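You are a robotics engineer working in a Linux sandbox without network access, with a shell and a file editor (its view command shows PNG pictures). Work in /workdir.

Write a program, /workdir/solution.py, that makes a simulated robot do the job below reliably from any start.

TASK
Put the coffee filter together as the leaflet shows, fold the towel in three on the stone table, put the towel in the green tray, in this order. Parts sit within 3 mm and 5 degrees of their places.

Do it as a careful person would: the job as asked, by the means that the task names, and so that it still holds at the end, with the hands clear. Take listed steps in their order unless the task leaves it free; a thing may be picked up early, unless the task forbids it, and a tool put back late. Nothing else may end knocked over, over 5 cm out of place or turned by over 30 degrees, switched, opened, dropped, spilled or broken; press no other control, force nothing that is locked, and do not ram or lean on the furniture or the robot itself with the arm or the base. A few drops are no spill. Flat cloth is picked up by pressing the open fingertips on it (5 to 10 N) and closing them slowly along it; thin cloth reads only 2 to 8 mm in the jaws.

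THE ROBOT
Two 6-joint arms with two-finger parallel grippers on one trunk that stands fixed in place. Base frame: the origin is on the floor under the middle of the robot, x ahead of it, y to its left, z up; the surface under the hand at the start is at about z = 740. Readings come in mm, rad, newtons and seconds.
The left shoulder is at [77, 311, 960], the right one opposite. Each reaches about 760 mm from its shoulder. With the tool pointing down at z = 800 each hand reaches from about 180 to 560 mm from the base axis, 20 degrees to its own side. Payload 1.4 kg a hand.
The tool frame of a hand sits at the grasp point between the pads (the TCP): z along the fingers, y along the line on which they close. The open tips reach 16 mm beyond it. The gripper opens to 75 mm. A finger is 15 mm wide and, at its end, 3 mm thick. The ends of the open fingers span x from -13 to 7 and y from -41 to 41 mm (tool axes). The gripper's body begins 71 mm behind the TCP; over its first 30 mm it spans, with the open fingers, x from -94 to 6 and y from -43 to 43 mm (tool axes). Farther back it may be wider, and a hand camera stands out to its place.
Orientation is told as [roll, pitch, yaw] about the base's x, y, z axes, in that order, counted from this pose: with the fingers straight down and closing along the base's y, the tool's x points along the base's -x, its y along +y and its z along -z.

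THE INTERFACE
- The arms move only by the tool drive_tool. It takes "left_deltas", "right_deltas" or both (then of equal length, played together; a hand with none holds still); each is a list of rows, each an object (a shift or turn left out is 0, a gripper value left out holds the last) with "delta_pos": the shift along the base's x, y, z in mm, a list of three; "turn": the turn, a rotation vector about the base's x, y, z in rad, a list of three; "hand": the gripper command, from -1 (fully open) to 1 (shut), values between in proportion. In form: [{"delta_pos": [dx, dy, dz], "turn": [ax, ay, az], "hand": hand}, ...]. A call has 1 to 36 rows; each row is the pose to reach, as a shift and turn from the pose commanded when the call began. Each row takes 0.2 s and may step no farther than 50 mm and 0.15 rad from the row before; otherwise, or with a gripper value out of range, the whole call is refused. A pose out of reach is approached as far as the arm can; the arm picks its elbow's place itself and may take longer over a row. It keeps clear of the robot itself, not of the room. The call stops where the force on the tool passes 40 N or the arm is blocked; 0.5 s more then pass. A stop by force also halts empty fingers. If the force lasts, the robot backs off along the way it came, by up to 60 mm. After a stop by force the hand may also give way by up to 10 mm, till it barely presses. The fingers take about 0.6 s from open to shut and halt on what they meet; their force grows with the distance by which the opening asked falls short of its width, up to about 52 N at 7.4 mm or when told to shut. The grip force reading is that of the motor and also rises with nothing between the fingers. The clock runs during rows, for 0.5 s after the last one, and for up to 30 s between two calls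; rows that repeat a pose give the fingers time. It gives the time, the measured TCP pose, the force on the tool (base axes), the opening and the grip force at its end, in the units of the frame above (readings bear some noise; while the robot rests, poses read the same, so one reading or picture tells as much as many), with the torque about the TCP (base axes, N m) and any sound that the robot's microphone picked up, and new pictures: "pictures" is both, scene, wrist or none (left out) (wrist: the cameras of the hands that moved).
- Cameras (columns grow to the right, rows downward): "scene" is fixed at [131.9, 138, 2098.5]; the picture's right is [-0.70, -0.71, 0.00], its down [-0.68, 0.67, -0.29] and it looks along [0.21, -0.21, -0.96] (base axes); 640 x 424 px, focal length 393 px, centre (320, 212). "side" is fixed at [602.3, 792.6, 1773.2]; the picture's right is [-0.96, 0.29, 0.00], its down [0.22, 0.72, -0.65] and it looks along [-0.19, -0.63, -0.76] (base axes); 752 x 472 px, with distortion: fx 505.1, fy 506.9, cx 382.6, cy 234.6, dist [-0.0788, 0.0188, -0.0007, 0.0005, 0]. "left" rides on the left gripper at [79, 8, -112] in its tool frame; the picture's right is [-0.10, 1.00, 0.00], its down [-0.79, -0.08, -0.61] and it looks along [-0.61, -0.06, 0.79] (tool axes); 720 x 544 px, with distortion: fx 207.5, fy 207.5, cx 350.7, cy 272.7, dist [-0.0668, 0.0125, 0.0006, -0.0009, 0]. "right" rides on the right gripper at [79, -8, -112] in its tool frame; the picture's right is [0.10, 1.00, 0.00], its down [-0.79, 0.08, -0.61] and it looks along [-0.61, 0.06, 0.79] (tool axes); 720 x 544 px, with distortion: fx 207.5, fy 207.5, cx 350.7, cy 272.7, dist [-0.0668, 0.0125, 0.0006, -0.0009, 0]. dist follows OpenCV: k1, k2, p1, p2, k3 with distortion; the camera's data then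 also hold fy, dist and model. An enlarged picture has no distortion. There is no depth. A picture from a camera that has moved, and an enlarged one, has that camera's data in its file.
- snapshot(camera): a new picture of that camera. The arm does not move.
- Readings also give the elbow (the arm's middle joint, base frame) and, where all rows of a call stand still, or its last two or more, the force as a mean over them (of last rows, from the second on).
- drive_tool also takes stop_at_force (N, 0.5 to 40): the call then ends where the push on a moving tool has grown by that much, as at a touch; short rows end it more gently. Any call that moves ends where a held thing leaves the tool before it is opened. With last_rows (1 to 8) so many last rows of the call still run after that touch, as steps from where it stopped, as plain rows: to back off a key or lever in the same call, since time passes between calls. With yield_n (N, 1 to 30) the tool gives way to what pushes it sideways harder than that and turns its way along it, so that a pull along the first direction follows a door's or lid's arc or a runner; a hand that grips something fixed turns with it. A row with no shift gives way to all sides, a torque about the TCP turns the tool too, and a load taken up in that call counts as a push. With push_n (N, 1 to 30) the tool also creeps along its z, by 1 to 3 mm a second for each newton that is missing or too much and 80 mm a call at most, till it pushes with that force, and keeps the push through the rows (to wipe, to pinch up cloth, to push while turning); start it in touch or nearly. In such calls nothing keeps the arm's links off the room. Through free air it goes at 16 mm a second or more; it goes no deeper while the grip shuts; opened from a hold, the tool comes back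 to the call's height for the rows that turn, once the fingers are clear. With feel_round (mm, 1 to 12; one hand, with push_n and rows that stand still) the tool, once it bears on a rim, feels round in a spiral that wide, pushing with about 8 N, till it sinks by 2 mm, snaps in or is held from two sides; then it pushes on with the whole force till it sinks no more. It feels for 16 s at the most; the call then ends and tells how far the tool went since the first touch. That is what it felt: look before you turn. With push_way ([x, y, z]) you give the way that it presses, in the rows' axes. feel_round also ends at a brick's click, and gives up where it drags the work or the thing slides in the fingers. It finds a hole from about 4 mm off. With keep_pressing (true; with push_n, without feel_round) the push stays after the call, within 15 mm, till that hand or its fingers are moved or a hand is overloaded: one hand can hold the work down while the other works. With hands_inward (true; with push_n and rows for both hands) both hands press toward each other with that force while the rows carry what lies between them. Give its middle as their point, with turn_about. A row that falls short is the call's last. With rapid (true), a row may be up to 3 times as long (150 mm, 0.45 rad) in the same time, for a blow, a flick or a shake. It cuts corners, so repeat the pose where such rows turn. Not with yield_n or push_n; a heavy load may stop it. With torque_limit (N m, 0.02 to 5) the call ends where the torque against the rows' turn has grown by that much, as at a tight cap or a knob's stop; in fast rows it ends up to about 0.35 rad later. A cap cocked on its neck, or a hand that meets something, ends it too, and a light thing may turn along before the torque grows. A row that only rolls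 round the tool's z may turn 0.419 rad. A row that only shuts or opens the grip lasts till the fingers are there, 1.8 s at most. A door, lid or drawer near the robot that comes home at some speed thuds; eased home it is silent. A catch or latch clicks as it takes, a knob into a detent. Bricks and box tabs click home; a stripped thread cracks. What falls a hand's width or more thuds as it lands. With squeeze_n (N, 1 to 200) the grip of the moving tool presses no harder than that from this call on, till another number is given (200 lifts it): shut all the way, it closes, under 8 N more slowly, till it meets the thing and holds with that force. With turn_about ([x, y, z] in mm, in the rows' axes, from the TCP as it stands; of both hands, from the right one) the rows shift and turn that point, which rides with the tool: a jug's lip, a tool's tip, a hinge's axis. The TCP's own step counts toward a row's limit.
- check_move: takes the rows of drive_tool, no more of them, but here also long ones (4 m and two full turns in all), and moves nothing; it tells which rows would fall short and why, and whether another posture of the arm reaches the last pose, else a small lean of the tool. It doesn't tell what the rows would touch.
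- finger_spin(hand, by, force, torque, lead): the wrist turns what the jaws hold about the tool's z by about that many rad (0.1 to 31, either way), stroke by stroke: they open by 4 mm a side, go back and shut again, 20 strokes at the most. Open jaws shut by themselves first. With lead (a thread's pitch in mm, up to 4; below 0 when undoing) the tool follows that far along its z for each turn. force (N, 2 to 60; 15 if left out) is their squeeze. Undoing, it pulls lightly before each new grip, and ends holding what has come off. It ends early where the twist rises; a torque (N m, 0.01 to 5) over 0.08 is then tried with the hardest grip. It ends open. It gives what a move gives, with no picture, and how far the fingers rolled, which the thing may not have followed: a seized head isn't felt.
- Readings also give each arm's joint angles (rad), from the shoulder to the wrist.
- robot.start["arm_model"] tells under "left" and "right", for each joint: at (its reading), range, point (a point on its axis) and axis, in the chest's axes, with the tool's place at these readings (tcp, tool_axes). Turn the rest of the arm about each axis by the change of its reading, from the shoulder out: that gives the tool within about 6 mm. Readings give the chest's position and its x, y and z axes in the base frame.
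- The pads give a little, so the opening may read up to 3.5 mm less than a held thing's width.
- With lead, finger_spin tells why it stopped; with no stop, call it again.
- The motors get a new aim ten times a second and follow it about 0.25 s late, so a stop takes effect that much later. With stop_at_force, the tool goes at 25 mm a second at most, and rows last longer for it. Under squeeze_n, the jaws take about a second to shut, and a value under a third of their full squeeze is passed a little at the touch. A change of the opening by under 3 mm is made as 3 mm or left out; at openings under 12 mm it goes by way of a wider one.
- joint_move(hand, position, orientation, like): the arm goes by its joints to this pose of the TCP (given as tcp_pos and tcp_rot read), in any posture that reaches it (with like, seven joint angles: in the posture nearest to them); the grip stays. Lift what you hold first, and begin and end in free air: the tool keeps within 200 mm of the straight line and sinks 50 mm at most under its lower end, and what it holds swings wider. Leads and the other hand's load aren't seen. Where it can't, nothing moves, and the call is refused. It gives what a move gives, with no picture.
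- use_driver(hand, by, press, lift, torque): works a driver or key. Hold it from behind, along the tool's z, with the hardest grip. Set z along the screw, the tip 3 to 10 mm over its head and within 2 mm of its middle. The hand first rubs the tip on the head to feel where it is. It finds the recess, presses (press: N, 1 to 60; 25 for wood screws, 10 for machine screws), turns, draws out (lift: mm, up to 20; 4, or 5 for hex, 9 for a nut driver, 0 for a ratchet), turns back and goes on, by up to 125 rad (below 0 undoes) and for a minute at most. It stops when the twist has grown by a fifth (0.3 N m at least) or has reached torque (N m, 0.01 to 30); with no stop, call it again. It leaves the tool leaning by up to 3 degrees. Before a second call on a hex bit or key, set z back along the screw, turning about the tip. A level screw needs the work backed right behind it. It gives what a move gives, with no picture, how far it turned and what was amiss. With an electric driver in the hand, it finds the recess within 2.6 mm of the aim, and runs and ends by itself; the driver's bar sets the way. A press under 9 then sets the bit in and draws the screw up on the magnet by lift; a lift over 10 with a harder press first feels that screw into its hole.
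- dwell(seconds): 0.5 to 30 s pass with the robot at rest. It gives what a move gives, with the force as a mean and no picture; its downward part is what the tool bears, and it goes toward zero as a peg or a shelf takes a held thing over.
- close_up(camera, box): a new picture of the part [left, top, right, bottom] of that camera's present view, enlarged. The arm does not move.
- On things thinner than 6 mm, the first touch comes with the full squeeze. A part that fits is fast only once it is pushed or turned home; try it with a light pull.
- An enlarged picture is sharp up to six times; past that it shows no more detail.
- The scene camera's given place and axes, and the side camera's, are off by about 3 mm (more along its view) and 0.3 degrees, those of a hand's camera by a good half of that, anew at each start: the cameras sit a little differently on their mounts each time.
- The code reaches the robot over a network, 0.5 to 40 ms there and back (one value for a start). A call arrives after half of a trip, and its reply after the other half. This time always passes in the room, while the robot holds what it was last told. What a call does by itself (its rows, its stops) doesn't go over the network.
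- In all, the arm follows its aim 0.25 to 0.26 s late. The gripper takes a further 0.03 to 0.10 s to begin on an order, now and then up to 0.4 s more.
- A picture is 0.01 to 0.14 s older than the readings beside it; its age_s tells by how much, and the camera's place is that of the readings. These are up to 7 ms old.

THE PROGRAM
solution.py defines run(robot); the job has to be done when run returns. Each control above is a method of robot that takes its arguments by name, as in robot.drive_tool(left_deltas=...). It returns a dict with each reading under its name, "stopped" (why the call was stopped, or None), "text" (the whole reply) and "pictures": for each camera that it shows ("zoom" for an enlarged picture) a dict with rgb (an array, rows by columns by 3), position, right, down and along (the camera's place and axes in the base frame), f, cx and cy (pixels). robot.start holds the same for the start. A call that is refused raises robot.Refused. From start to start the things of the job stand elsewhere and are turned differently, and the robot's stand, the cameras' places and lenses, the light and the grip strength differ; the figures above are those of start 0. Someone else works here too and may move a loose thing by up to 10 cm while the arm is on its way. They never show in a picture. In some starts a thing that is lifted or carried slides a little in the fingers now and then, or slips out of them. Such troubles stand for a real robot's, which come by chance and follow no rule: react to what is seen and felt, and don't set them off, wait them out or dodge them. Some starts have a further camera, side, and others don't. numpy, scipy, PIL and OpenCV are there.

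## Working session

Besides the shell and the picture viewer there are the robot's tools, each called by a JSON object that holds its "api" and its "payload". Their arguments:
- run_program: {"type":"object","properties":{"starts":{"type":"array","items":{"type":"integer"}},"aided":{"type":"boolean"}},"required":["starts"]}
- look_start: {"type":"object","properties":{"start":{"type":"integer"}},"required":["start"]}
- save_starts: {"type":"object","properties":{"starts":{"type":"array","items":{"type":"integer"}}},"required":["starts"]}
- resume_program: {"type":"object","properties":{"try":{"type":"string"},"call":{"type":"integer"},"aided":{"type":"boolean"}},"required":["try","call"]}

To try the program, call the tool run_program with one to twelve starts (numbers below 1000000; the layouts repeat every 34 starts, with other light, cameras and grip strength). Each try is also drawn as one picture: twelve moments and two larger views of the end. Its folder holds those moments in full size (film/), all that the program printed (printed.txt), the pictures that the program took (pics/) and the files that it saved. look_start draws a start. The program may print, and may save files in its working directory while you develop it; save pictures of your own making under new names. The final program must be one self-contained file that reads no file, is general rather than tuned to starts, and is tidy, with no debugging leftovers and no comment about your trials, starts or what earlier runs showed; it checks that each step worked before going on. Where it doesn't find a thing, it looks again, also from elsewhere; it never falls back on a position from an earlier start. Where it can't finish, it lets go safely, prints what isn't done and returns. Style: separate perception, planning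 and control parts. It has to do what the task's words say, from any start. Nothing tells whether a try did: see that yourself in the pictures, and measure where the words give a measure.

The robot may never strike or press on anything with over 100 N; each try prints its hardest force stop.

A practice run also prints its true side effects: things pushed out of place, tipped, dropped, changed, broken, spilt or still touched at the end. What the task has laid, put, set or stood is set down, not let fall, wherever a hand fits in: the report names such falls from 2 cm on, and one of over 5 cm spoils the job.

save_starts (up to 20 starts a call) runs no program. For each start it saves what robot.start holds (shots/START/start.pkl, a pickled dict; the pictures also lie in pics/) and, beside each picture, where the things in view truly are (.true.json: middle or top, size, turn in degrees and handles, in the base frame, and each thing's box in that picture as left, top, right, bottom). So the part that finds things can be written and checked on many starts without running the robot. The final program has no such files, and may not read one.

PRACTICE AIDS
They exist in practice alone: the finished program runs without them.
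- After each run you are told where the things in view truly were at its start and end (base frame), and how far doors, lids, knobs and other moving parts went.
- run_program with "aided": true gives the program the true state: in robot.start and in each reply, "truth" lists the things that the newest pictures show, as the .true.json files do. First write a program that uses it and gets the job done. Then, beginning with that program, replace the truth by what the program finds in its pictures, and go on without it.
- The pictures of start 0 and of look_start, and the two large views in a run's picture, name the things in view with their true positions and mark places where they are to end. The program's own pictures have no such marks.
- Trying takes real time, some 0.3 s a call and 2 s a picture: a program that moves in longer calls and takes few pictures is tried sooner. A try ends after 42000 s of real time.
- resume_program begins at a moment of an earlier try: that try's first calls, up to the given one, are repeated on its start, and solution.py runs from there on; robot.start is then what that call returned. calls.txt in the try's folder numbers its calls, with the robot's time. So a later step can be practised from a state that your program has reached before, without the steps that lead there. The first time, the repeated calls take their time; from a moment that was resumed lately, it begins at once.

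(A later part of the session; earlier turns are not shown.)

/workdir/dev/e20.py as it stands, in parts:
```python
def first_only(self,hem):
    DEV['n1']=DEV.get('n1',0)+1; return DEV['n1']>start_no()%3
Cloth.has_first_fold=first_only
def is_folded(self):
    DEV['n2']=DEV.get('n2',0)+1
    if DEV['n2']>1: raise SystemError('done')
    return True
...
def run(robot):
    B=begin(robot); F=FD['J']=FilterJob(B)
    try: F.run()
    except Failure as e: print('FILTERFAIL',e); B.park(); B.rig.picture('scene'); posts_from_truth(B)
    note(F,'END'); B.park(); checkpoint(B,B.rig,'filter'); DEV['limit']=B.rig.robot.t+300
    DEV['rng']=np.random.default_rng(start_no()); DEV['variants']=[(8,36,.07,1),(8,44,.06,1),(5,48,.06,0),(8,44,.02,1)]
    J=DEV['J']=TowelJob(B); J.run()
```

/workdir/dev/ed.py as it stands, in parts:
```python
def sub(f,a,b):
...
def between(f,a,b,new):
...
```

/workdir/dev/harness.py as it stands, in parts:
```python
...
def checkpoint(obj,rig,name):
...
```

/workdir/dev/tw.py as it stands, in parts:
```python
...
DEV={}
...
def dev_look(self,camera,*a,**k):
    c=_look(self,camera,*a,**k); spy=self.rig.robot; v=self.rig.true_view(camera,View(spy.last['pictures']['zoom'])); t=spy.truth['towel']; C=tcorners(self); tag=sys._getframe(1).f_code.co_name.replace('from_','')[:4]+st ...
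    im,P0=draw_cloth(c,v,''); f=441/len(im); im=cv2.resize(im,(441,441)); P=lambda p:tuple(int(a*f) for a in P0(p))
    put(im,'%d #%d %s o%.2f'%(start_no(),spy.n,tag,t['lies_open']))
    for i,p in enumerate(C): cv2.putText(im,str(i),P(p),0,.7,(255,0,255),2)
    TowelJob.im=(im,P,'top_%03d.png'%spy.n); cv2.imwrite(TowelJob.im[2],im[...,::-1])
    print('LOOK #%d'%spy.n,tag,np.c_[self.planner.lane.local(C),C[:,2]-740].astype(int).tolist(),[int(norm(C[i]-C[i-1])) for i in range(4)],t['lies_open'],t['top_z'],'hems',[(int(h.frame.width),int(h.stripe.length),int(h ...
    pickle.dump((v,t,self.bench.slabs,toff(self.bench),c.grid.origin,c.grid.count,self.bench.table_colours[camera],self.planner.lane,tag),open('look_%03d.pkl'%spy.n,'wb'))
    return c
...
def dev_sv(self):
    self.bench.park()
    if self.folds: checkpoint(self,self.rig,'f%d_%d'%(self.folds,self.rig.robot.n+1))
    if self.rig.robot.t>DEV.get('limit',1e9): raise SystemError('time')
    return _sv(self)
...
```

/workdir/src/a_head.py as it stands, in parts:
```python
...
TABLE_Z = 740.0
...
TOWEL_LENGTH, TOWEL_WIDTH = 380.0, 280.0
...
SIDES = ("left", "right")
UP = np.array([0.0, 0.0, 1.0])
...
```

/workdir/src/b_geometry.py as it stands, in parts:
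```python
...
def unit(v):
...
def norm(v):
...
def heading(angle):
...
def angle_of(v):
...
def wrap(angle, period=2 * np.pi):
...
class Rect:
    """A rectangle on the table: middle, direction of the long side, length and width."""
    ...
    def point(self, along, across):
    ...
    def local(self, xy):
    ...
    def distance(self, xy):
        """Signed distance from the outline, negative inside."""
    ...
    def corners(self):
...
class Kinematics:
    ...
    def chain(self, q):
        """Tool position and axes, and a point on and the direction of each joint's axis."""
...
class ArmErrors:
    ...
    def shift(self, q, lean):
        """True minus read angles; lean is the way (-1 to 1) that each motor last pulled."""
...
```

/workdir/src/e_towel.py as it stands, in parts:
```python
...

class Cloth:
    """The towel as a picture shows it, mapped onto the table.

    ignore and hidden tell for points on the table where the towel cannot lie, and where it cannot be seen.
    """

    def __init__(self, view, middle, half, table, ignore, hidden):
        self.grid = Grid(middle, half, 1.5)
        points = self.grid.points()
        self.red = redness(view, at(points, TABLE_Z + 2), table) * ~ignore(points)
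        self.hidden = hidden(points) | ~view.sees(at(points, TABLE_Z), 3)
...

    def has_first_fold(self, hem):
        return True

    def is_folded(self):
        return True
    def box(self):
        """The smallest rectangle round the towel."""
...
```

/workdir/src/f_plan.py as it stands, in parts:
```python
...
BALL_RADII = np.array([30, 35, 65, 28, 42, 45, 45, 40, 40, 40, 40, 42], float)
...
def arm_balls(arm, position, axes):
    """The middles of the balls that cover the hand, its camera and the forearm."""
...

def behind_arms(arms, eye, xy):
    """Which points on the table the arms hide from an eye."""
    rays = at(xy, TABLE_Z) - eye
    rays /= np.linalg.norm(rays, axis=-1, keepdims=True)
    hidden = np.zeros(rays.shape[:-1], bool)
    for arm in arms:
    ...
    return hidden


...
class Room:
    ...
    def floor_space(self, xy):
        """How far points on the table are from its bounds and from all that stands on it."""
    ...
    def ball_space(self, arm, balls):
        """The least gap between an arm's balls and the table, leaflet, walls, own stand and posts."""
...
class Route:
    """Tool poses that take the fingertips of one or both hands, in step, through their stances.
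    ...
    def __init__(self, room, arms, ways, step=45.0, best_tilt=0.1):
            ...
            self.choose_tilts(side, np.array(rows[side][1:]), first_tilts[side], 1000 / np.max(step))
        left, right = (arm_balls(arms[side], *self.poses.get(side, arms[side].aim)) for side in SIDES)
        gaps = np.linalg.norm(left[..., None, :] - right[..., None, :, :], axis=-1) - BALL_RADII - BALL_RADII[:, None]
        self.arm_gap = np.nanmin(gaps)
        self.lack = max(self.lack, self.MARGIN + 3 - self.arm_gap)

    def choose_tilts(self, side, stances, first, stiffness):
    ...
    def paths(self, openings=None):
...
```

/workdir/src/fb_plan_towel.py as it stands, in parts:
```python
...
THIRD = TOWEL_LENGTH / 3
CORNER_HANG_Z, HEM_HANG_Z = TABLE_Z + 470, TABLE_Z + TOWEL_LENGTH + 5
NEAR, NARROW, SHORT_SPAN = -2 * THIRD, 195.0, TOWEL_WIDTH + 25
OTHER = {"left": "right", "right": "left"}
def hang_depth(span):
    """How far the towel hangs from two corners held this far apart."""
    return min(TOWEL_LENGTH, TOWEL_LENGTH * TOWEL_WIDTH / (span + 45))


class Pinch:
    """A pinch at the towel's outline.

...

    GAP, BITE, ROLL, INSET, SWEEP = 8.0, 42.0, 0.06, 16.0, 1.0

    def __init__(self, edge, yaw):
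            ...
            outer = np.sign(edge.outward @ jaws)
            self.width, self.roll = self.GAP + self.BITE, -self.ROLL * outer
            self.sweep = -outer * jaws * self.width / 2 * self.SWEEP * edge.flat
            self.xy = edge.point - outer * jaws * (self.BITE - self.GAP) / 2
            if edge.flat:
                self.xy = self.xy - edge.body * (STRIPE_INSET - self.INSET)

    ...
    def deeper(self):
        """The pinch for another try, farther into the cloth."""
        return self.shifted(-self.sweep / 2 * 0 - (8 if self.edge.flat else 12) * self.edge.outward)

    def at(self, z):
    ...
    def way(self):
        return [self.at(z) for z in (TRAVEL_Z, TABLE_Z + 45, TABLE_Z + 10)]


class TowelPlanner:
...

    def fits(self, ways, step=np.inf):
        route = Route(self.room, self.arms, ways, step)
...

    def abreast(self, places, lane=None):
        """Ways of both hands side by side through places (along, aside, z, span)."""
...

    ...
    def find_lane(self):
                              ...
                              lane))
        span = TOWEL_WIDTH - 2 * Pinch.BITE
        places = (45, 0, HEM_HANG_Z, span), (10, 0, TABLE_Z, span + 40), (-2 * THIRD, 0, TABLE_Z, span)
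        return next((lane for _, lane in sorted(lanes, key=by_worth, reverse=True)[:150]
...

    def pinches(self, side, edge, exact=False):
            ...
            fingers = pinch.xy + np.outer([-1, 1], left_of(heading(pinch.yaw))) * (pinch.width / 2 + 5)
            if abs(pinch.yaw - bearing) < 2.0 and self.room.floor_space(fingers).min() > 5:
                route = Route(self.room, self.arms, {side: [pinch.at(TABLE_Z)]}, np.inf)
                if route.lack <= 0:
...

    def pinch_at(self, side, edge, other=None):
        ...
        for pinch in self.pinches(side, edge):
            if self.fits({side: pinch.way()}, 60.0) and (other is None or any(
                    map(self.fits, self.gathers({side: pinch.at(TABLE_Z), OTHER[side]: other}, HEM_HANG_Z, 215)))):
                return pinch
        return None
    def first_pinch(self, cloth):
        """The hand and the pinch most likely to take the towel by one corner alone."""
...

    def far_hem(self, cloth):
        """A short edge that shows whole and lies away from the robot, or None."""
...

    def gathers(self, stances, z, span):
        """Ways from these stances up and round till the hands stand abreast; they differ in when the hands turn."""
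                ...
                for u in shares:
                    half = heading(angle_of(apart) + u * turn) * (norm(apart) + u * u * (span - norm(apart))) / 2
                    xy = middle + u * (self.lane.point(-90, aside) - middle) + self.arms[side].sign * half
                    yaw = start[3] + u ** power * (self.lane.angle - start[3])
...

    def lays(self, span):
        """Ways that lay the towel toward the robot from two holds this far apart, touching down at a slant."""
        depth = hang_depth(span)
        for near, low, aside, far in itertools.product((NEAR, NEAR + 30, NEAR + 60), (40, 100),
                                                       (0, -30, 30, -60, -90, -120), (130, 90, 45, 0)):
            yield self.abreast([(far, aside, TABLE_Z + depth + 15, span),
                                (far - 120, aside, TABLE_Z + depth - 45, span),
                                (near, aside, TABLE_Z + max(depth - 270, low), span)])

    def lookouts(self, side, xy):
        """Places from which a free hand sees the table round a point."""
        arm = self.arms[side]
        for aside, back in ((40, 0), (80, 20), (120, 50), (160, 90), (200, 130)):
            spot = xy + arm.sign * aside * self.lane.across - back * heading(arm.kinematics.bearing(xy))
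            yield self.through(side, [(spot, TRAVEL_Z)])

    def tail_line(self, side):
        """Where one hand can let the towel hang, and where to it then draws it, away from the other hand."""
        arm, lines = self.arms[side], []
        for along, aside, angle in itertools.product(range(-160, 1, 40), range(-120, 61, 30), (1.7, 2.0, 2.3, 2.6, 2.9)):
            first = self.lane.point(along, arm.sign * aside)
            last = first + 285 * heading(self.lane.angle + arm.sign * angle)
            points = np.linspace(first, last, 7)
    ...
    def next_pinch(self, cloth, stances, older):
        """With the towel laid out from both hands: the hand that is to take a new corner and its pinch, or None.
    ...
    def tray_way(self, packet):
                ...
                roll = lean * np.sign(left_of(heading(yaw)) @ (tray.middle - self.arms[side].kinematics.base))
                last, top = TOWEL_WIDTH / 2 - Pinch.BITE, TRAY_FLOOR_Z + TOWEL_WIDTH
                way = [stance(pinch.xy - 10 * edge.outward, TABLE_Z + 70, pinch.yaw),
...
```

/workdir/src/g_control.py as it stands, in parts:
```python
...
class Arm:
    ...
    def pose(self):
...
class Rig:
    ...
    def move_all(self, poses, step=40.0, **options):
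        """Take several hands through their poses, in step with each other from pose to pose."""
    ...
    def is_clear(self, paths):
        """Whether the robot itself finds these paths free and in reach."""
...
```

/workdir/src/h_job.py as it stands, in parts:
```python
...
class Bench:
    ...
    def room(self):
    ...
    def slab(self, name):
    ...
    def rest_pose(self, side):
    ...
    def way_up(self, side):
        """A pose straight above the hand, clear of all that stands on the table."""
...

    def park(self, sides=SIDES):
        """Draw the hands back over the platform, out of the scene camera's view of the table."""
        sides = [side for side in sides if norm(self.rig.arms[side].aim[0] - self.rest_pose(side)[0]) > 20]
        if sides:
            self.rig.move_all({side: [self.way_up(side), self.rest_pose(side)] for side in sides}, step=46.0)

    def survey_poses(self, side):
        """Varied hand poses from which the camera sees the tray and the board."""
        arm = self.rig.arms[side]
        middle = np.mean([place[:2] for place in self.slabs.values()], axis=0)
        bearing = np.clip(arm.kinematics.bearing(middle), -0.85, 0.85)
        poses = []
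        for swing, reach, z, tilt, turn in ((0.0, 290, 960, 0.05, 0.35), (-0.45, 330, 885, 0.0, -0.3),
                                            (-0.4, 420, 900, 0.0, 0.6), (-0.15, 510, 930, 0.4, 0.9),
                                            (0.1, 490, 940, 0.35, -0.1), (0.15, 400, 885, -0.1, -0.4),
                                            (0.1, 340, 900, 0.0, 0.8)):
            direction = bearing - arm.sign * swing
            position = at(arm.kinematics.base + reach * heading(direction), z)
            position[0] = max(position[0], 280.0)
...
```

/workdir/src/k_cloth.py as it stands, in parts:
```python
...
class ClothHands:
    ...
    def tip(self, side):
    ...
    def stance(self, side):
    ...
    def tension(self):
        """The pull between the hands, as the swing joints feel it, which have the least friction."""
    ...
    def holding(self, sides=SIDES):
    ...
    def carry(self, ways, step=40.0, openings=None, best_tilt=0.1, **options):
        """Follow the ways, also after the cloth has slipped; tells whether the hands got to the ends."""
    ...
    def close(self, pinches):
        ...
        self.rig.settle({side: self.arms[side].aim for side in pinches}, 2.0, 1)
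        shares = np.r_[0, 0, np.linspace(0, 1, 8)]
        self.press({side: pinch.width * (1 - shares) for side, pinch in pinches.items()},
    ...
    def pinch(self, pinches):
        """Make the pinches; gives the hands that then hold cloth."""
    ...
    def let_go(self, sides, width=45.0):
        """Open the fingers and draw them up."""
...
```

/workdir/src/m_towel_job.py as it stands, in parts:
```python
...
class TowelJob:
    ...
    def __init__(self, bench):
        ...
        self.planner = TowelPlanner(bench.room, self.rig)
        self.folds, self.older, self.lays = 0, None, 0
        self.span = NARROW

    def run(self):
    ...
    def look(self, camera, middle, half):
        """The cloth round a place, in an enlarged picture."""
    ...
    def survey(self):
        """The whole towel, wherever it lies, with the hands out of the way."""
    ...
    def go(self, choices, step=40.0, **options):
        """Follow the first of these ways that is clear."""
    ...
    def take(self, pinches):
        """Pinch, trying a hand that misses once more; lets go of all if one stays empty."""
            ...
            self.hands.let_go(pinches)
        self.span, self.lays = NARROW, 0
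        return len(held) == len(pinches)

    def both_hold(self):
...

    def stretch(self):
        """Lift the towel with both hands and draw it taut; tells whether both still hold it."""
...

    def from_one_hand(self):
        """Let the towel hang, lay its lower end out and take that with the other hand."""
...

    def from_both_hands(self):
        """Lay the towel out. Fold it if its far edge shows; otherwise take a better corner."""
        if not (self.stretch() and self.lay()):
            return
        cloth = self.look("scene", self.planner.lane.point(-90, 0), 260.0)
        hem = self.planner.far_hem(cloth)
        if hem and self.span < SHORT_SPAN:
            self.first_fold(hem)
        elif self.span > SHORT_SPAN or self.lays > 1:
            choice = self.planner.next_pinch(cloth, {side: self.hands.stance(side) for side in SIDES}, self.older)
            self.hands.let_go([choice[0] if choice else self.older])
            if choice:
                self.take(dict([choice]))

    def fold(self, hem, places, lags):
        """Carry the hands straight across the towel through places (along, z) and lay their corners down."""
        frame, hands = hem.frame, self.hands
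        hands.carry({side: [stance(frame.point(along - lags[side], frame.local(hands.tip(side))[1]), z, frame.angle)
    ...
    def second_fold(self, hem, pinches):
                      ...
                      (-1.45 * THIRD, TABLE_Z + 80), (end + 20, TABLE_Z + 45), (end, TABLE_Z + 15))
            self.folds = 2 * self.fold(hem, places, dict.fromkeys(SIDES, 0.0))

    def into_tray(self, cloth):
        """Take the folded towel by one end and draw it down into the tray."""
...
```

```bash
cd /workdir; cat src/a_head.py; grep -n "^def \|^class " src/b_geometry.py src/d_room.py src/dd_parts.py src/fa_plan_filter.py; sed -n 1,60p src/l_filter_job.py; cat dev/z_wrap.py dev/cl0.py dev/ed.py dev/t19.py
```

```text
"""Assemble the coffee filter, fold the towel in three and lay it in the green tray.

Lengths are in mm, angles in rad, and places in the robot's base frame.
"""
import copy
import itertools

import cv2
import numpy as np
from scipy import ndimage
from scipy.spatial.transform import Rotation

TABLE_Z = 740.0
BOARD_SIZE, BOARD_Z = (300.0, 130.0), TABLE_Z + 8
TRAY_SIZE, TRAY_RIM_Z, TRAY_FLOOR_Z = (340.0, 180.0), TABLE_Z + 22, TABLE_Z + 4
TOWEL_LENGTH, TOWEL_WIDTH = 380.0, 280.0
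FULL_OPENING, FINGERTIP = 75.0, np.array([-3.0, 0.0, 16.0])
SIDES = ("left", "right")
UP = np.array([0.0, 0.0, 1.0])


class Failure(Exception):
    """A step could not be done."""
src/b_geometry.py:5:def unit(v):
src/b_geometry.py:10:def norm(v):
src/b_geometry.py:14:def by_worth(entry):
src/b_geometry.py:18:def rotation(vector):
src/b_geometry.py:22:def rotvec(matrix):
src/b_geometry.py:26:def turn_onto(a, b):
src/b_geometry.py:31:def attitude(roll=0.0, pitch=0.0, yaw=0.0):
src/b_geometry.py:38:def yaw_of(axes):
src/b_geometry.py:42:def heading(angle):
src/b_geometry.py:46:def angle_of(v):
src/b_geometry.py:50:def wrap(angle, period=2 * np.pi):
src/b_geometry.py:54:def left_of(v):
src/b_geometry.py:58:def at(xy, z):
src/b_geometry.py:63:def fit(errors, x, mean, spread, scale, rounds=5):
src/b_geometry.py:74:class Rect:
src/b_geometry.py:98:class View:
src/b_geometry.py:151:def sample(image, pixels):
src/b_geometry.py:157:class Grid:
src/b_geometry.py:177:class Kinematics:
src/b_geometry.py:250:class ArmErrors:
src/b_geometry.py:275:def correct_scene(view, error):
src/d_room.py:5:def soft(x):
src/d_room.py:10:def disc(radius):
src/d_room.py:14:def blobs(mask):
src/d_room.py:20:def table_colour(view):
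src/d_room.py:30:class Colours:
src/d_room.py:47:def slab_outline(name, place, eye):
src/d_room.py:65:def placed(points, place):
src/d_room.py:69:def match_outline(view, colours, name, place, search):
src/d_room.py:96:def outline_error(view, place, match):
src/d_room.py:101:def find_slab(view, name):
src/d_room.py:128:def calibrate(kinematics, scene_views, hand_shots, places):
src/dd_parts.py:5:class Kind:
src/dd_parts.py:20:class Part:
src/dd_parts.py:47:class Sight:
src/fa_plan_filter.py:10:def jaw_width(kind):
src/fa_plan_filter.py:14:def post_gap(points, posts):
src/fa_plan_filter.py:21:def hand_gap(position, axes, opening, posts):
src/fa_plan_filter.py:32:def in_sight(position, axes, point, posts):
src/fa_plan_filter.py:39:class FilterPlanner:
src/fa_plan_filter.py:121:def seated(kind, cup):


# ======================================================================== the job: the filter

def best_worth(row):
    return max(map(by_worth, row.values()), default=-np.inf)


class FilterJob:
    """Stack the chamber on the cup, lower the plunger into it and put the lid on."""

    ORDER = (CUP, CHAMBER, PLUNGER, LID)
    TOPS = (None, CUP, CHAMBER, CHAMBER, LID)

    def __init__(self, bench):
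        self.bench, self.rig = bench, bench.rig
        self.planner = FilterPlanner(bench.room, self.rig.arms)
        self.arm = self.planner.arm
        self.side = self.arm.side
        self.loose, self.cup, self.built, self.sited = {}, None, 0, False

    def run(self):
        for _ in range(14):
            if not self.loose:
                self.survey()
            if self.built < 4 and not self.advance():
                self.loose = {}
            if self.built == 4:
                self.bench.posts = [self.top().post()]
                return
        raise Failure(f"the {self.ORDER[self.built].name} does not go into its place")

    def advance(self):
        """Bring the next part to its place, or nearer to it; tells whether all is still known."""
        planner, part = self.planner, self.loose[self.ORDER[self.built]]
        others = self.others(part.kind)
        if part.kind is CUP:
            fit_to_build = planner.can_build(part, others)
            limit = np.inf if not fit_to_build else -1 if self.sited else planner.drawback(part) - 25
            move = self.relocation(part, lambda spot: planner.drawback(spot) < limit and planner.can_build(spot, others))
            if move or not fit_to_build:
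                self.sited = True
                return self.relocate(part, move)
            self.book(part)
            return True
        goal = seated(part.kind, self.cup)
        attitudes = self.grasp(part, goal)
        if attitudes is None:
            return self.relocate(part, self.relocation(part, lambda spot: len(planner.grasps(spot, goal, others)) > 8))
        return self.add(part, *attitudes)

    # ---- what stands where

    def top(self):
        return seated(self.TOPS[self.built], self.cup)

    def others(self, kind):
        return [part for part in self.loose.values() if part.kind is not kind] + ([self.top()] if self.built else [])

    def safe_z(self):

_run=run
def run(robot):
    import traceback
    try: _run(robot)
    except Exception: print('EXC',traceback.format_exc())
def toff(B):
    T=B.rig.robot.truth; return at((B.slabs['tray'][:2]-T['green tray']['centre'][:2]+B.slabs['board'][:2]-T['coffee filter board']['centre'][:2])/2,0)
def look(B,rad=260,park=True,tag=''):
    if park: B.park()
    spy=B.rig.robot; z=B.rig.close_up('scene',around(spy.truth['towel']['centre'],rad)); t=spy.truth['towel']; C=np.array(t['own_corners'])
    print('LOOK #%d'%spy.n,tag,C.astype(int).tolist(),[int(norm(C[i]-C[i-1])) for i in range(4)],t['lies_open'],t['top_z'],{k:v for k,v in t.items() if k not in('name','centre','corners','own_corners','lies_open','top_z','box')} or '')
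    g=Grid((430,B.mid),300,1.25); im=sample(z.rgb,g.pixels(z,741))[::-1,::-1].copy(); cv2.putText(im,'%d #%d %s'%(start_no(),spy.n,tag),(5,20),0,.7,(255,255,0),2); cv2.imwrite('top_%03d.png'%spy.n,im[...,::-1])
    pickle.dump((z,t,B.slabs,toff(B)),open('look_%03d.pkl'%spy.n,'wb'))
    return C+toff(B),np.array(t['centre'])+toff(B)
def begin(robot):
    spy=Spy(robot); rig=Rig(spy); B=Bench(rig); s=start_no()
    mis,scene,shots=B.calibrate(); pickle.dump((scene,shots,spy.truth),open('cal.pkl','wb'))
    print('CAL',{k:(len(v),round(float(np.median(v)),2)) for k,v in mis.items()},*[np.r_[np.degrees(a.errors.values[:6]),a.errors.values[6:]] for a in rig.arms.values()],B.slabs['tray'][:2]-spy.truth['green tray']['centre'][:2],B.slabs['board'][:2]-spy.truth['coffee filter board']['centre'][:2])
    B.mid=(B.slabs['tray'][1]+90+B.slabs['board'][1]-65)/2
    checkpoint(B,rig,'cal'); return B
def sub(f,a,b):
    f='/workdir/src/'+f if '/' not in f else f
    s=open(f).read(); assert s.count(a)>=1,(f,a); open(f,'w').write(s.replace(a,b))
def between(f,a,b,new):
    f='/workdir/src/'+f if '/' not in f else f
    s=open(f).read(); i=s.index(a); j=s.index(b,i) if b else len(s); open(f,'w').write(s[:i]+new+s[j:])
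from off import *
for s in map(int,sys.argv[1:] or range(34)):
    T,rig,B,sc=setup(s); rig.is_clear=lambda p:True; t0=time.time()
    b=B.slab('board'); 
    P=TowelPlanner(B.room,rig)
    if P.lane is None: print(s,'no lane'); continue
    out=[s,P.lane.middle.round(),round(P.lane.angle,2),int(P.lane.width)]
    for h in SIDES:
        try: f,l=P.tail_line(h); out+=[f.round(),l.round()]
        except Failure as e: out.append(str(e))
    try: h,p,w=P.tray_way(Rect(P.lane.point(-185,0),P.lane.angle+np.pi/2,280,125)); out+=[h,w[2].round(2),w[-1][:2].round()]
    except Failure as e: out.append(str(e))
    print(*out,'%.1fs'%(time.time()-t0))
```

```bash
cd /workdir; tail -32 runs/029_start7/log.txt | cut -c1-330; sed -n 60,140p src/l_filter_job.py
```

```text
#280 t=298/591 l[14] [316.6, 241.6, 942.3] F[0.0, -0.2, -2.0] op 45.4 r[14] [321.1, 59.7, 803.8] F[1.7, 2.3, -2.2] op 44.8  right hand out of reach, approached as far as the arm can: row 1 (row 1: the arm would meet the other arm; short by 38.0 mm and 0.0 rad)
TROUBLE #282 the towel is not to be seen run>from_table>survey
#283 t=301/594 l[14] [317.2, 242.2, 943.1] F[-0.5, 0.3, -1.7] op 45.4 r[14] [321.0, 59.0, 806.2] F[0.3, 0.5, -2.5] op 44.8  right hand out of reach, approached as far as the arm can: row 1 (row 1: the arm would meet the other arm; short by 35.0 mm and 0.0 rad)
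#284 t=301/595 l[14] [318.5, 242.0, 946.2] F[-0.3, 0.5, -1.9] op 45.4 r[14] [321.2, 59.1, 809.6] F[0.4, 0.3, -2.6] op 44.8  right hand out of reach, approached as far as the arm can: row 1 (row 1: the arm would meet the other arm; short by 35.0 mm and 0.0 rad)
TROUBLE #286 the towel is not to be seen run>from_table>survey
#287 t=304/599 l[14] [318.4, 241.7, 946.6] F[-1.8, -0.8, -1.7] op 45.4 r[14] [321.2, 59.1, 811.5] F[2.4, 3.1, -1.8] op 44.8  right hand out of reach, approached as far as the arm can: row 1 (row 1: the arm would meet the other arm; short by 34.0 mm and 0.0 rad)
#288 t=305/599 l[14] [318.4, 241.7, 946.7] F[-1.2, 0.4, -1.3] op 45.4 r[14] [321.1, 59.0, 811.6] F[1.4, 1.0, -1.3] op 44.8  right hand out of reach, approached as far as the arm can: row 1 (row 1: the arm would meet the other arm; short by 34.0 mm and 0.0 rad)
TROUBLE #290 the towel is not to be seen run>from_table>survey
#291 t=307/603 l[14] [318.5, 241.9, 946.9] F[-0.6, 0.4, -0.5] op 45.4 r[14] [320.8, 58.7, 812.3] F[1.6, 0.5, -1.1] op 44.8  right hand out of reach, approached as far as the arm can: row 1 (row 1: the arm would meet the other arm; short by 31.0 mm and 0.0 rad)
#292 t=308/604 l[14] [317.9, 242.2, 947.7] F[0.4, -0.1, -2.0] op 45.4 r[14] [320.9, 58.7, 812.4] F[0.4, 1.2, -1.9] op 44.8  right hand out of reach, approached as far as the arm can: row 1 (row 1: the arm would meet the other arm; short by 39.0 mm and 0.0 rad)
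TROUBLE #294 the towel is not to be seen run>from_table>survey
#295 t=311/607 l[14] [317.8, 242.1, 948.4] F[1.7, 0.4, 1.2] op 45.4 r[14] [320.9, 59.0, 815.6] F[1.1, 1.2, -2.0] op 44.8  left hand out of reach, approached as far as the arm can: row 1 (row 1: the arm would meet the other arm; short by 6.0 mm and 0.035 rad) right hand out of reach, approached as far as the arm can: row 1 (row 1
#296 t=311/608 l[14] [317.8, 242.1, 948.4] F[3.2, -0.9, -0.7] op 45.4 r[14] [320.8, 59.0, 815.7] F[1.5, 0.8, -2.1] op 44.8  right hand out of reach, approached as far as the arm can: row 1 (row 1: the arm would meet the other arm; short by 44.0 mm and 0.0 rad)
EXC Traceback (most recent call last):
  File "solution.py", line 2470, in run
    try: _run(robot)
         ~~~~^^^^^^^
  File "solution.py", line 2465, in run
    J=DEV['J']=TowelJob(B); J.run()
                            ~~~~~^^
  File "solution.py", line 2072, in run
    if (self.from_table, self.from_one_hand, self.from_both_hands)[len(held)]():
       ~~~~~~~~~~~~~~~~~~~~~~~~~~~~~~~~~~~~~~~~~~~~~~~~~~~~~~~~~~~~~~~~~~~~~~^^
  File "solution.py", line 2172, in from_table
    planner, cloth = self.planner, self.survey()
                                   ~~~~~~~~~~~^^
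  File "solution.py", line 2435, in dev_sv
    return _sv(self)
  File "solution.py", line 2102, in survey
    raise Failure("the towel is not to be seen")
<run_path>.Failure: the towel is not to be seen

    def safe_z(self):
        return max([part.post()[3] for part in self.others(None)] + [BOARD_Z + CHAMBER.height + 8]) + 22

    def restack(self, top):
        """Take the place of the whole stack from that of its top part."""
        self.cup = Part(CUP, top.point(CUP.level - top.kind.seat), top.axis)

    def book(self, top):
        self.loose.pop(self.ORDER[self.built], None)
        self.built += 1
        self.restack(top)

    def look(self, middle, radius):
        return Sight(self.rig.close_up(self.side, around(middle, radius)), self.bench.table_colours[self.side])

    def look_at(self, part, reach):
        return self.look(part.centre, part.kind.radius + reach + 12).track(part, reach, 4.0, 0.1)

    def viewpoints(self, point, count):
        """Take the hand to one place after another from which it sees a point."""
        for route in itertools.islice(self.planner.look_routes(point, self.safe_z() + 25, self.others(None)), count):
            if self.rig.play(route.paths({self.side: FULL_OPENING})):
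                yield

    def sightings(self):
        """Rays to round steel faces: from the scene camera, then from the hand at several places."""
        board, colours = self.planner.board, self.bench.table_colours
        self.bench.park()
        sight = Sight(self.rig.close_up("scene", around(at(board.middle, BOARD_Z), 250)), colours["scene"])
        yield sight.view.position, sight.discs(board.middle)
        for along in (-110, 0, 110):
            for _ in self.viewpoints(at(board.point(along, 0), BOARD_Z + 70), 1):
                sight = Sight(self.rig.picture(self.side), colours[self.side])
                yield sight.view.position, sight.discs(board.middle)

    def identify(self, eye, ray, roles):
        """For each role (a kind and the height of its foot), the worth and the fit of the round face on a ray."""
        guesses = [Part(kind, eye + ray * (BOARD_Z - 2 + foot + kind.level - eye[2]) / ray[2]) for kind, foot in roles]
        middle = np.mean([guess.centre for guess in guesses], axis=0)
        rows = []
        for _ in self.viewpoints(middle, 3):
            sight = self.look(middle, 80)
            fits = [sight.track(guess, 11.0, 8.0, 0.25) for guess in guesses]
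            rows.append({role: (self.planner.likeness(part, role[1]), part) for role, part in zip(roles, fits)})
            if best_worth(rows[-1]) > 0.6 or len(rows) > 1 and max(part.seen for part in fits) < 0.15:
                break
        return max(rows, key=best_worth, default={})

    def roles(self, built):
        """What is to be seen when so many parts are in place: the loose ones and the top of the stack."""
        top = [(self.TOPS[built], self.TOPS[built].seat)] if built else []
        return [(kind, 0.0) for kind in self.ORDER[built:]] + top

    def survey(self):
        """Find the loose parts and the stack, on which the next part may have come to lie."""
        states = [self.built, self.built + 1] if self.built > 1 else [0, 2] if self.built else [0]
        roles, rows = list(dict.fromkeys(role for built in states for role in self.roles(built))), []
        for eye, rays in self.sightings():
            for ray in rays:
                if any(norm(np.cross(max(row.values(), key=by_worth)[1].centre - eye, ray)) < 22 for row in rows):
                    continue
                row = self.identify(eye, ray, roles)
                if best_worth(row) > 0.3:
                    rows.append(row)
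                    if self.adopt(states[0], rows):
                        return
            if self.adopt(states[-1], rows):
                return
        raise Failure("a part of the filter is not to be found upright")

    def adopt(self, built, rows):
        """Take it that so many parts are in place, if the faces found bear that out."""
        roles = self.roles(built)
        choices = [[row[role] for row, role in zip(order, roles)] for order in itertools.permutations(rows, len(roles))]
        best = max(choices, key=lambda choice: sum(map(by_worth, choice)), default=None)
        if best is None or min(map(by_worth, best)) < 0.2:
            return False
        parts = [part for _, part in best]
        if built > self.built and not self.in_place(self.ORDER[built - 1], parts[-1]):
            if self.ORDER[built - 1] is PLUNGER:
                return False
```

```bash
cd /workdir; grep -n "" runs/029_start7/log.txt | grep -B14 -m1 "meet the other" | cut -c1-300
```

```text
171:PINCH #250 left tip V- b23 w62 op 3.0 tilt 0.09 err [-0.  -1.2  3.2]
172:#251 t=264/451 l[25] [429.5, -9.0, 1217.7] F[-2.8, 0.8, -4.0] op 2.7 
173:#252 t=265/458 r[1] [175.7, -324.7, 1032.4] F[-0.3, -0.7, 0.6] op 0.0 
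174:HANG #254 est 376 true 348 {'left': (3, 54, 2.7)}
175:#255 t=270/477 l[15] [312.5, 240.7, 878.9] F[2.6, -0.3, -2.0] op 2.7 
176:#257 t=272/488 r[10] [401.7, -5.6, 946.9] F[-2.3, -2.3, -1.6] op 75.1 
177:LOOK #259 one_0 [[-187, 38, 12], [-209, -52, 4], [-320, 58, 1], [-257, 181, 96]] [180, 93, 156, 167] 0.2 902.0 hems [] 
178:#261 t=276/507 r[10] [328.4, 56.2, 763.7] F[-0.3, -0.7, 1.5] op 50.0 
179:#262 t=277/510 r[1] [323.5, 61.0, 764.0] F[0.6, 0.1, -1.0] op 50.0 
180:#263 t=282/535 r[10] [322.4, 66.2, 759.5] F[-0.9, -1.2, 4.2] op 14.0 {'push_n': 7.0, 'push_way': [0, 0, -1], 'squeeze_n': 15.0} stopped in row 8 (right hand): the held thing left the tool; the commanded pose is now the measured one
181:#264 t=284/547 r[2] [321.7, 67.0, 758.9] F[0.9, 0.4, 8.4] op 4.6 {'push_n': 7.0, 'push_way': [0, 0, -1], 'squeeze_n': 15.0}
182:PINCH #264 right tip V- b38 w50 op 4.6 tilt 0.14 err [2.2 9.  3.3]
183:TROUBLE #264 the hands have no room to lay the towel run>from_both_hands>stretch>go>first_fit
184:#265 t=285/556 l[2] [317.6, 238.8, 878.6] F[0.4, 0.4, -0.1] op 45.4 r[2] [318.9, 75.7, 760.2] F[-1.0, 2.5, 8.1] op 44.3 
185:#266 t=286/562 l[7] [316.3, 241.9, 903.8] F[-0.2, -0.3, -1.8] op 45.4 r[7] [323.0, 62.7, 771.8] F[-3.2, -3.6, 1.0] op 44.8  right hand out of reach, approached as far as the arm can: row 3 (row 3: the arm would meet the other arm; short by 5.0 mm and 0.017 rad)
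```

```bash
cd /workdir/dev; cat > /tmp/p.py <<'E'
from ed import *
# pinch
sub('fb_plan_towel.py',"GAP, BITE, ROLL, INSET, SWEEP = 8.0, 42.0, 0.06, 16.0, 1.0","GAP, BITE, ROLL, INSET, SWEEP = 8.0, 30.0, 0.06, 16.0, 1.0")
sub('fb_plan_towel.py',"""            self.width, self.roll = self.GAP + self.BITE, -self.ROLL * outer
""","""            bite = self.BITE if edge.flat else 40.0
            self.width, self.roll = self.GAP + bite, -self.ROLL * outer
""")
sub('fb_plan_towel.py',"(self.BITE - self.GAP) / 2\n","(bite - self.GAP) / 2\n")
sub('fb_plan_towel.py',"-self.sweep / 2 * 0 - (8 if self.edge.flat else 12) * self.edge.outward","-(6 if self.edge.flat else 12) * self.edge.outward")
sub('fb_plan_towel.py',"TABLE_Z + 45, TABLE_Z + 10)]","TABLE_Z + 45, TABLE_Z + 8)]")
sub('k_cloth.py',"shares = np.r_[0, 0, np.linspace(0, 1, 8)]","shares = np.r_[np.zeros(8), np.linspace(0, 1, 8)]")
# arm gap
sub('f_plan.py',"""        left, right = (arm_balls(arms[side], *self.poses.get(side, arms[side].aim)) for side in SIDES)
        gaps = np.linalg.norm(left[..., None, :] - right[..., None, :, :], axis=-1) - BALL_RADII - BALL_RADII[:, None]
        self.arm_gap = np.nanmin(gaps)
        self.lack = max(self.lack, self.MARGIN + 3 - self.arm_gap)
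""","""        self.arm_gap = arm_gap(arms, self.poses)
        self.lack = max(self.lack, min(self.MARGIN + 3, arm_gap(arms, {}) - 3) - self.arm_gap)
""")
sub('f_plan.py',"def behind_arms(",'''def arm_gap(arms, poses):
    """The least gap between the arms in these poses; an arm without poses stays where it is."""
    left, right = (arm_balls(arms[side], *poses.get(side, arms[side].aim)) for side in SIDES)
    gaps = np.linalg.norm(left[..., None, :] - right[..., None, :, :], axis=-1) - BALL_RADII - BALL_RADII[:, None]
    return np.nanmin(gaps)


def behind_arms(''')
between('fb_plan_towel.py',"    def fits(self","    def abreast",'''    def fits(self, ways, step=np.inf, gap=-np.inf):
        route = Route(self.room, self.arms, ways, step)
        return route.lack <= 0 and route.arm_gap > gap and (
            step == np.inf or route.arm_gap > 100 or self.rig.is_clear(route.paths()))

''')
sub('fb_plan_towel.py',"""            if self.fits({side: pinch.way()}, 60.0) and (other is None or any(
                    map(self.fits, self.gathers({side: pinch.at(TABLE_Z), OTHER[side]: other}, HEM_HANG_Z, 215)))):
""","""            if self.fits({side: pinch.way()}, 60.0, 30.0) and (other is None or any(
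                    map(self.fits, self.gathers({side: pinch.at(TABLE_Z), OTHER[side]: other}, HEM_HANG_Z, 215)))):
""")
sub('fb_plan_towel.py',"""                    half = heading(angle_of(apart) + u * turn) * (norm(apart) + u * u * (span - norm(apart))) / 2
""","""                    width = max(norm(apart) + u * u * (span - norm(apart)), min(norm(apart) + 150 * u, span))
                    half = heading(angle_of(apart) + u * turn) * width / 2
""")
# park with escape
between('h_job.py',"    def park(self","    def survey_poses",'''    def park(self, sides=SIDES):
        """Draw the hands back over the platform, out of the scene camera's view of the table."""
        for _ in range(4):
            away = [side for side in sides if norm(self.rig.arms[side].aim[0] - self.rest_pose(side)[0]) > 20]
            if not away or self.rig.move_all({side: [self.way_up(side), self.rest_pose(side)] for side in away}, 46.0):
                return
            self.part_hands()

    def part_hands(self):
        """Move the hands apart, each as far as it has room, when they are in each other's way."""
        apart = unit((self.rig.arms["left"].pose[0] - self.rig.arms["right"].pose[0]) * [1, 1, 0])
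        for side, arm in self.rig.arms.items():
            position, axes = arm.pose
            way = 30 * arm.sign * apart + 8 * UP
            if self.table is None or self.room.ball_space(arm, arm_balls(arm, position + way, axes)) > 5:
                self.rig.shift(side, way)

''')
# lays
between('fb_plan_towel.py',"    def lays(self","    def lookouts",'''    def lays(self, span):
        """Ways that lay the towel toward the robot from two holds this far apart."""
        depth = hang_depth(span)
        for near, low, aside, far in itertools.product((NEAR, NEAR + 30, NEAR + 60), (40, 100),
                                                       (0, -30, 30, -60, -90, -120), (130, 90, 45, 0)):
            yield self.abreast([(far, aside, TABLE_Z + depth + 20, span),
                                (near, aside, TABLE_Z + max(depth - 270, low), span)])

    def forward_lays(self, span):
        """Ways that lay the towel away from the robot, hanging by a short edge."""
        for length, near in itertools.product((360, 330, 300), (-300, -320, -270, -240)):
            yield self.abreast([(near, 0, HEM_HANG_Z + 15, span), (near + length, 0, TABLE_Z + 110, span)])

    @staticmethod
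    def zigzag(hem, span):
        """The ways that fold the towel back to its near hem and forward again, a third each time."""
        frame = Rect(hem.frame.middle, hem.frame.angle + np.pi, 0, 0)
        places = (THIRD + 10, 228), (-5, 105), (35, 85), (80, 42), (THIRD - Pinch.INSET, 12)
        return {side: [stance(frame.point(along, sign * span / 2), TABLE_Z + height, wrap(frame.angle))
                       for along, height in places] for side, sign in zip(SIDES, (1, -1))}

''')
sub('fb_plan_towel.py',"""    return min(TOWEL_LENGTH, TOWEL_LENGTH * TOWEL_WIDTH / (span + 45))""","""    return TOWEL_LENGTH if span < SHORT_SPAN else TOWEL_LENGTH * TOWEL_WIDTH / (span + 45)""")
between('fb_plan_towel.py',"    def far_hem(","    def gathers",'''    def hem(self, cloth, sense):
        """A short edge that shows whole and points away from the robot (sense 1) or toward it (-1), or None."""
        return next((hem for hem in cloth.hems
                     if sense * hem.frame.along @ self.lane.along > 0.8 and hem.overhang < 40), None)

    def hem_pinches(self, hem):
        """The untwisted pinches that can be made together at the corners of a hem that lies away from the robot."""
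        pinches = {side: pinch for side, edge in hem.corners.items() for pinch in self.pinches(side, edge, True)
                   if abs(wrap(pinch.yaw - hem.frame.angle)) < 0.1}
        if pinches and self.fits({side: pinch.way() for side, pinch in pinches.items()}, 60.0):
            return pinches
        return {}

    def hem_pull(self, side, pinch):
        """The way on which one hand draws a hem by its corner to its place in the lane."""
        goal = self.lane.point(-20, self.arms[side].sign * (TOWEL_WIDTH / 2 - Pinch.BITE))
        return {side: [stance(goal, TABLE_Z + 14, self.lane.angle)]}

''')
sub('fb_plan_towel.py',"""            if abs(pinch.yaw - bearing) < 2.0 and self.room.floor_space(fingers).min() > 5:
""","""            in_tray = self.room.tray.distance(fingers).max() < -10
            if abs(pinch.yaw - bearing) < 2.0 and (in_tray or self.room.floor_space(fingers).min() > 5):
""")
sub('fb_plan_towel.py',"last, top = TOWEL_WIDTH / 2 - Pinch.BITE,","last, top = TOWEL_WIDTH / 2 - 32,")
sub('fb_plan_towel.py',"span = TOWEL_WIDTH - 2 * Pinch.BITE\n","span = NARROW\n")
# job
between('m_towel_job.py',"        self.folds, self.older","    def run",'''        self.folded, self.by_hem, self.older, self.lays = False, False, None, 0
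        self.span = NARROW

''')
sub('m_towel_job.py',"self.span, self.lays = NARROW, 0\n","self.span, self.lays, self.by_hem = NARROW, 0, False\n")
between('m_towel_job.py',"    def stretch(self)","    def from_one_hand",'''    def lift(self):
        """Lift the towel with both hands till it hangs; tells whether both still hold it."""
        stances = {side: self.hands.stance(side) for side in SIDES}
        self.go(self.planner.gathers(stances, TABLE_Z + hang_depth(self.span) + 25, max(self.span - 20, NARROW)))
        return self.both_hold()

    def stretch(self):
        """Draw the hanging towel taut; tells whether both hands still hold it."""
        planner, hands = self.planner, self.hands
        along, aside = planner.lane.local(hands.tip("left") / 2 + hands.tip("right") / 2)
        for span in np.arange(self.span, 460, 24):
            way = planner.abreast([(along, aside, TABLE_Z + hang_depth(self.span) + 25, span)])
            if not self.both_hold() or not planner.fits(way):
                break
            hands.carry(way)
            if hands.tension() > 3.2:
                break
        self.span = max(hands.span() - 5, NARROW)
        return self.both_hold()

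    def lay(self):
        spans = np.arange(self.span, NARROW - 1, -50)[:3]
        self.go(itertools.chain(*map(self.planner.lays, spans)))
        self.lays += 1
        return self.both_hold()

    def turn_back(self):
        """Turn the end that hangs from the hands back on to the towel and let go."""
        lane, hands = self.planner.lane, self.hands
        end = -THIRD - Pinch.INSET - 12
        hands.carry({side: [stance(lane.point(along, lane.local(hands.tip(side))[1]), TABLE_Z + height, lane.angle)
                            for along, height in ((end - 65, 85), (end - 35, 42), (end, 12))] for side in SIDES}, 30.0)
        hands.let_go(SIDES)

    def fold(self):
        """Lay the towel away from the robot and, if its near edge lies well, fold it; tells whether it has."""
        planner, hands = self.planner, self.hands
        self.go(planner.forward_lays(self.span), best_tilt=0.5)
        hem = self.both_hold() and planner.hem(self.look("scene", planner.lane.point(-130, 0), 240.0), -1)
        if hem and hem.is_whole():
            hands.carry(planner.zigzag(hem, self.span), (40.0, 25.0, 25.0, 25.0, 20.0), best_tilt=0.5)
            self.folded = self.both_hold()
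            hands.let_go(SIDES)
        return self.folded

    # ---- the next step, by how the towel is held

    def from_table(self):
        """Go on with the towel as it lies; tells whether the job is done."""
        planner, cloth = self.planner, self.survey()
        self.folded = self.folded and cloth.is_folded()
        if self.folded:
            if self.bench.slab("tray").distance(cloth.points).max() < 0:
                return True
            self.into_tray(cloth)
            return False
        hem = planner.hem(cloth, 1)
        pinches = planner.hem_pinches(hem) if hem else {}
        if len(pinches) == 2:
            if self.take(pinches):
                self.span, self.by_hem = max(self.hands.span() - 4, NARROW), hem.is_whole()
        elif self.take(pinches or dict([planner.first_pinch(cloth)])) and pinches:
            self.go([planner.hem_pull(*pinches.popitem())], 20.0)
            self.hands.let_go(self.hands.holding())
        return False

''')
between('m_towel_job.py',"    def from_both_hands","    def into_tray",'''    def from_both_hands(self):
        """Fold the towel if it hangs by a whole hem. Otherwise lay it out, for a better hold."""
        by_hem, self.by_hem = self.by_hem, False
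        if not self.lift() or by_hem and (self.fold() or not self.both_hold() or not self.lift()):
            return
        if not ((by_hem or self.stretch()) and self.lay()):
            return
        cloth = self.look("scene", self.planner.lane.point(-90, 0), 260.0)
        if self.planner.hem(cloth, 1):
            self.turn_back()
        elif self.span > SHORT_SPAN or self.lays > 1:
            choice = self.planner.next_pinch(cloth, {side: self.hands.stance(side) for side in SIDES}, self.older)
            self.hands.let_go([choice[0] if choice else self.older])
            if choice:
                self.take(dict([choice]))

''')
sub('m_towel_job.py',"        self.folds = 2\n","")
sub('e_towel.py','''

class Cloth:''','''
    def is_whole(self):
        return min(self.stripe.length, self.frame.width) > TOWEL_WIDTH - 28


class Cloth:''')
sub('e_towel.py','''    def has_first_fold(self, hem):
        return True

''','')
# dev
sub('./tw.py',"+str(self.folds)","+'FH'[self.by_hem]*(self.folded or self.by_hem)")
sub('./tw.py',"if self.folds: checkpoint(self,self.rig,'f%d_%d'%(self.folds,self.rig.robot.n+1))","if self.folded: checkpoint(self,self.rig,'f_%d'%(self.rig.robot.n+1))")
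between('./tw.py',"def first_only","def is_folded","")
sub('./tw.py',"    DEV['n2']=DEV.get('n2',0)+1\n","    DEV['n2']=DEV.get('n2',0)+1; b=self.box(); print('PACKET %d x %d fill %.2f'%(b.length,b.width,self.area/b.length/b.width),[(int(s.length),int(s.bend)) for s in self.stripes])\n")
sub('./e20.py',"[(8,36,.07,1),(8,44,.06,1),(5,48,.06,0),(8,44,.02,1)]","[(8,24,.07,1),(8,32,.06,1),(8,32,.06,.5),(8,36,.06,0)]")
sub('./e20.py',"t+300","t+330")
E
PYTHONPATH=. python3 /tmp/p.py; sed -n 74,97p ../src/b_geometry.py; ./mk.sh harness.py cl0.py cl1.py fl.py tw.py e20.py; python3 undefined.py; cat off.py
```

```text
class Rect:
    """A rectangle on the table: middle, direction of the long side, length and width."""

    def __init__(self, middle, angle, length, width):
        self.middle, self.angle = np.array(middle, float), float(angle)
        self.length, self.width = float(length), float(width)
        self.along, self.across = heading(angle), left_of(heading(angle))

    def point(self, along, across):
        return self.middle + np.multiply.outer(along, self.along) + np.multiply.outer(across, self.across)

    def local(self, xy):
        return (np.asarray(xy)[..., :2] - self.middle) @ np.c_[self.along, self.across]

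    def distance(self, xy):
        """Signed distance from the outline, negative inside."""
        d = np.abs(self.local(xy)) - [self.length / 2, self.width / 2]
        return np.linalg.norm(np.maximum(d, 0), axis=-1) + np.minimum(d.max(axis=-1), 0)

    def corners(self):
        return np.array([self.point(a * self.length / 2, b * self.width / 2)
                         for a, b in ((-1, -1), (1, -1), (1, 1), (-1, 1))])


name draw_cloth 2416
attrs {'ModuleType': 2309, 'snapshot': 2387, 'drive_tool': 1506, 'dwell': 1400, 'check_move': 1519, 'co_name': 2415, 'format_exc': 2506, 'f_code': 2415, 'extract_tb': 2462}
from S import *
class R0:
    def __init__(s,st): s.start=st
def setup(s):
    T=truth(s); st=start(s); rig=Rig(R0(st)); B=Bench(rig)
    sc=View(st['pictures']['scene'])
    def slab(n,tn):
        if tn in T: return np.r_[T[tn]['centre'][:2],np.radians(T[tn]['yaw']+90)]
        return find_slab(sc,n)
    B.slabs={'tray':slab('tray','green tray'),'board':slab('board','coffee filter board')}
    B.table=table_frame(B.slab("tray"),B.slab("board"))
    for h in SIDES: rig.arms[h].aim=B.rest_pose(h)
    posts=[(*T[n]['centre'][:2],32.,895. if 'cup' in n else 825.) for n in T if 'filter' in n and 'board' not in n]
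    B.posts=posts
    return T,rig,B,scTraceback (most recent call last):
  File "/tmp/p.py", line 217, in <module>
    between('./tw.py',"def first_only","def is_folded","")
    ~~~~~~~^^^^^^^^^^^^^^^^^^^^^^^^^^^^^^^^^^^^^^^^^^^^^^^
  File "/workdir/dev/ed.py", line 6, in between
    s=open(f).read(); i=s.index(a); j=s.index(b,i) if b else len(s); open(f,'w').write(s[:i]+new+s[j:])
                        ~~~~~~~^^^
ValueError: substring not found
```

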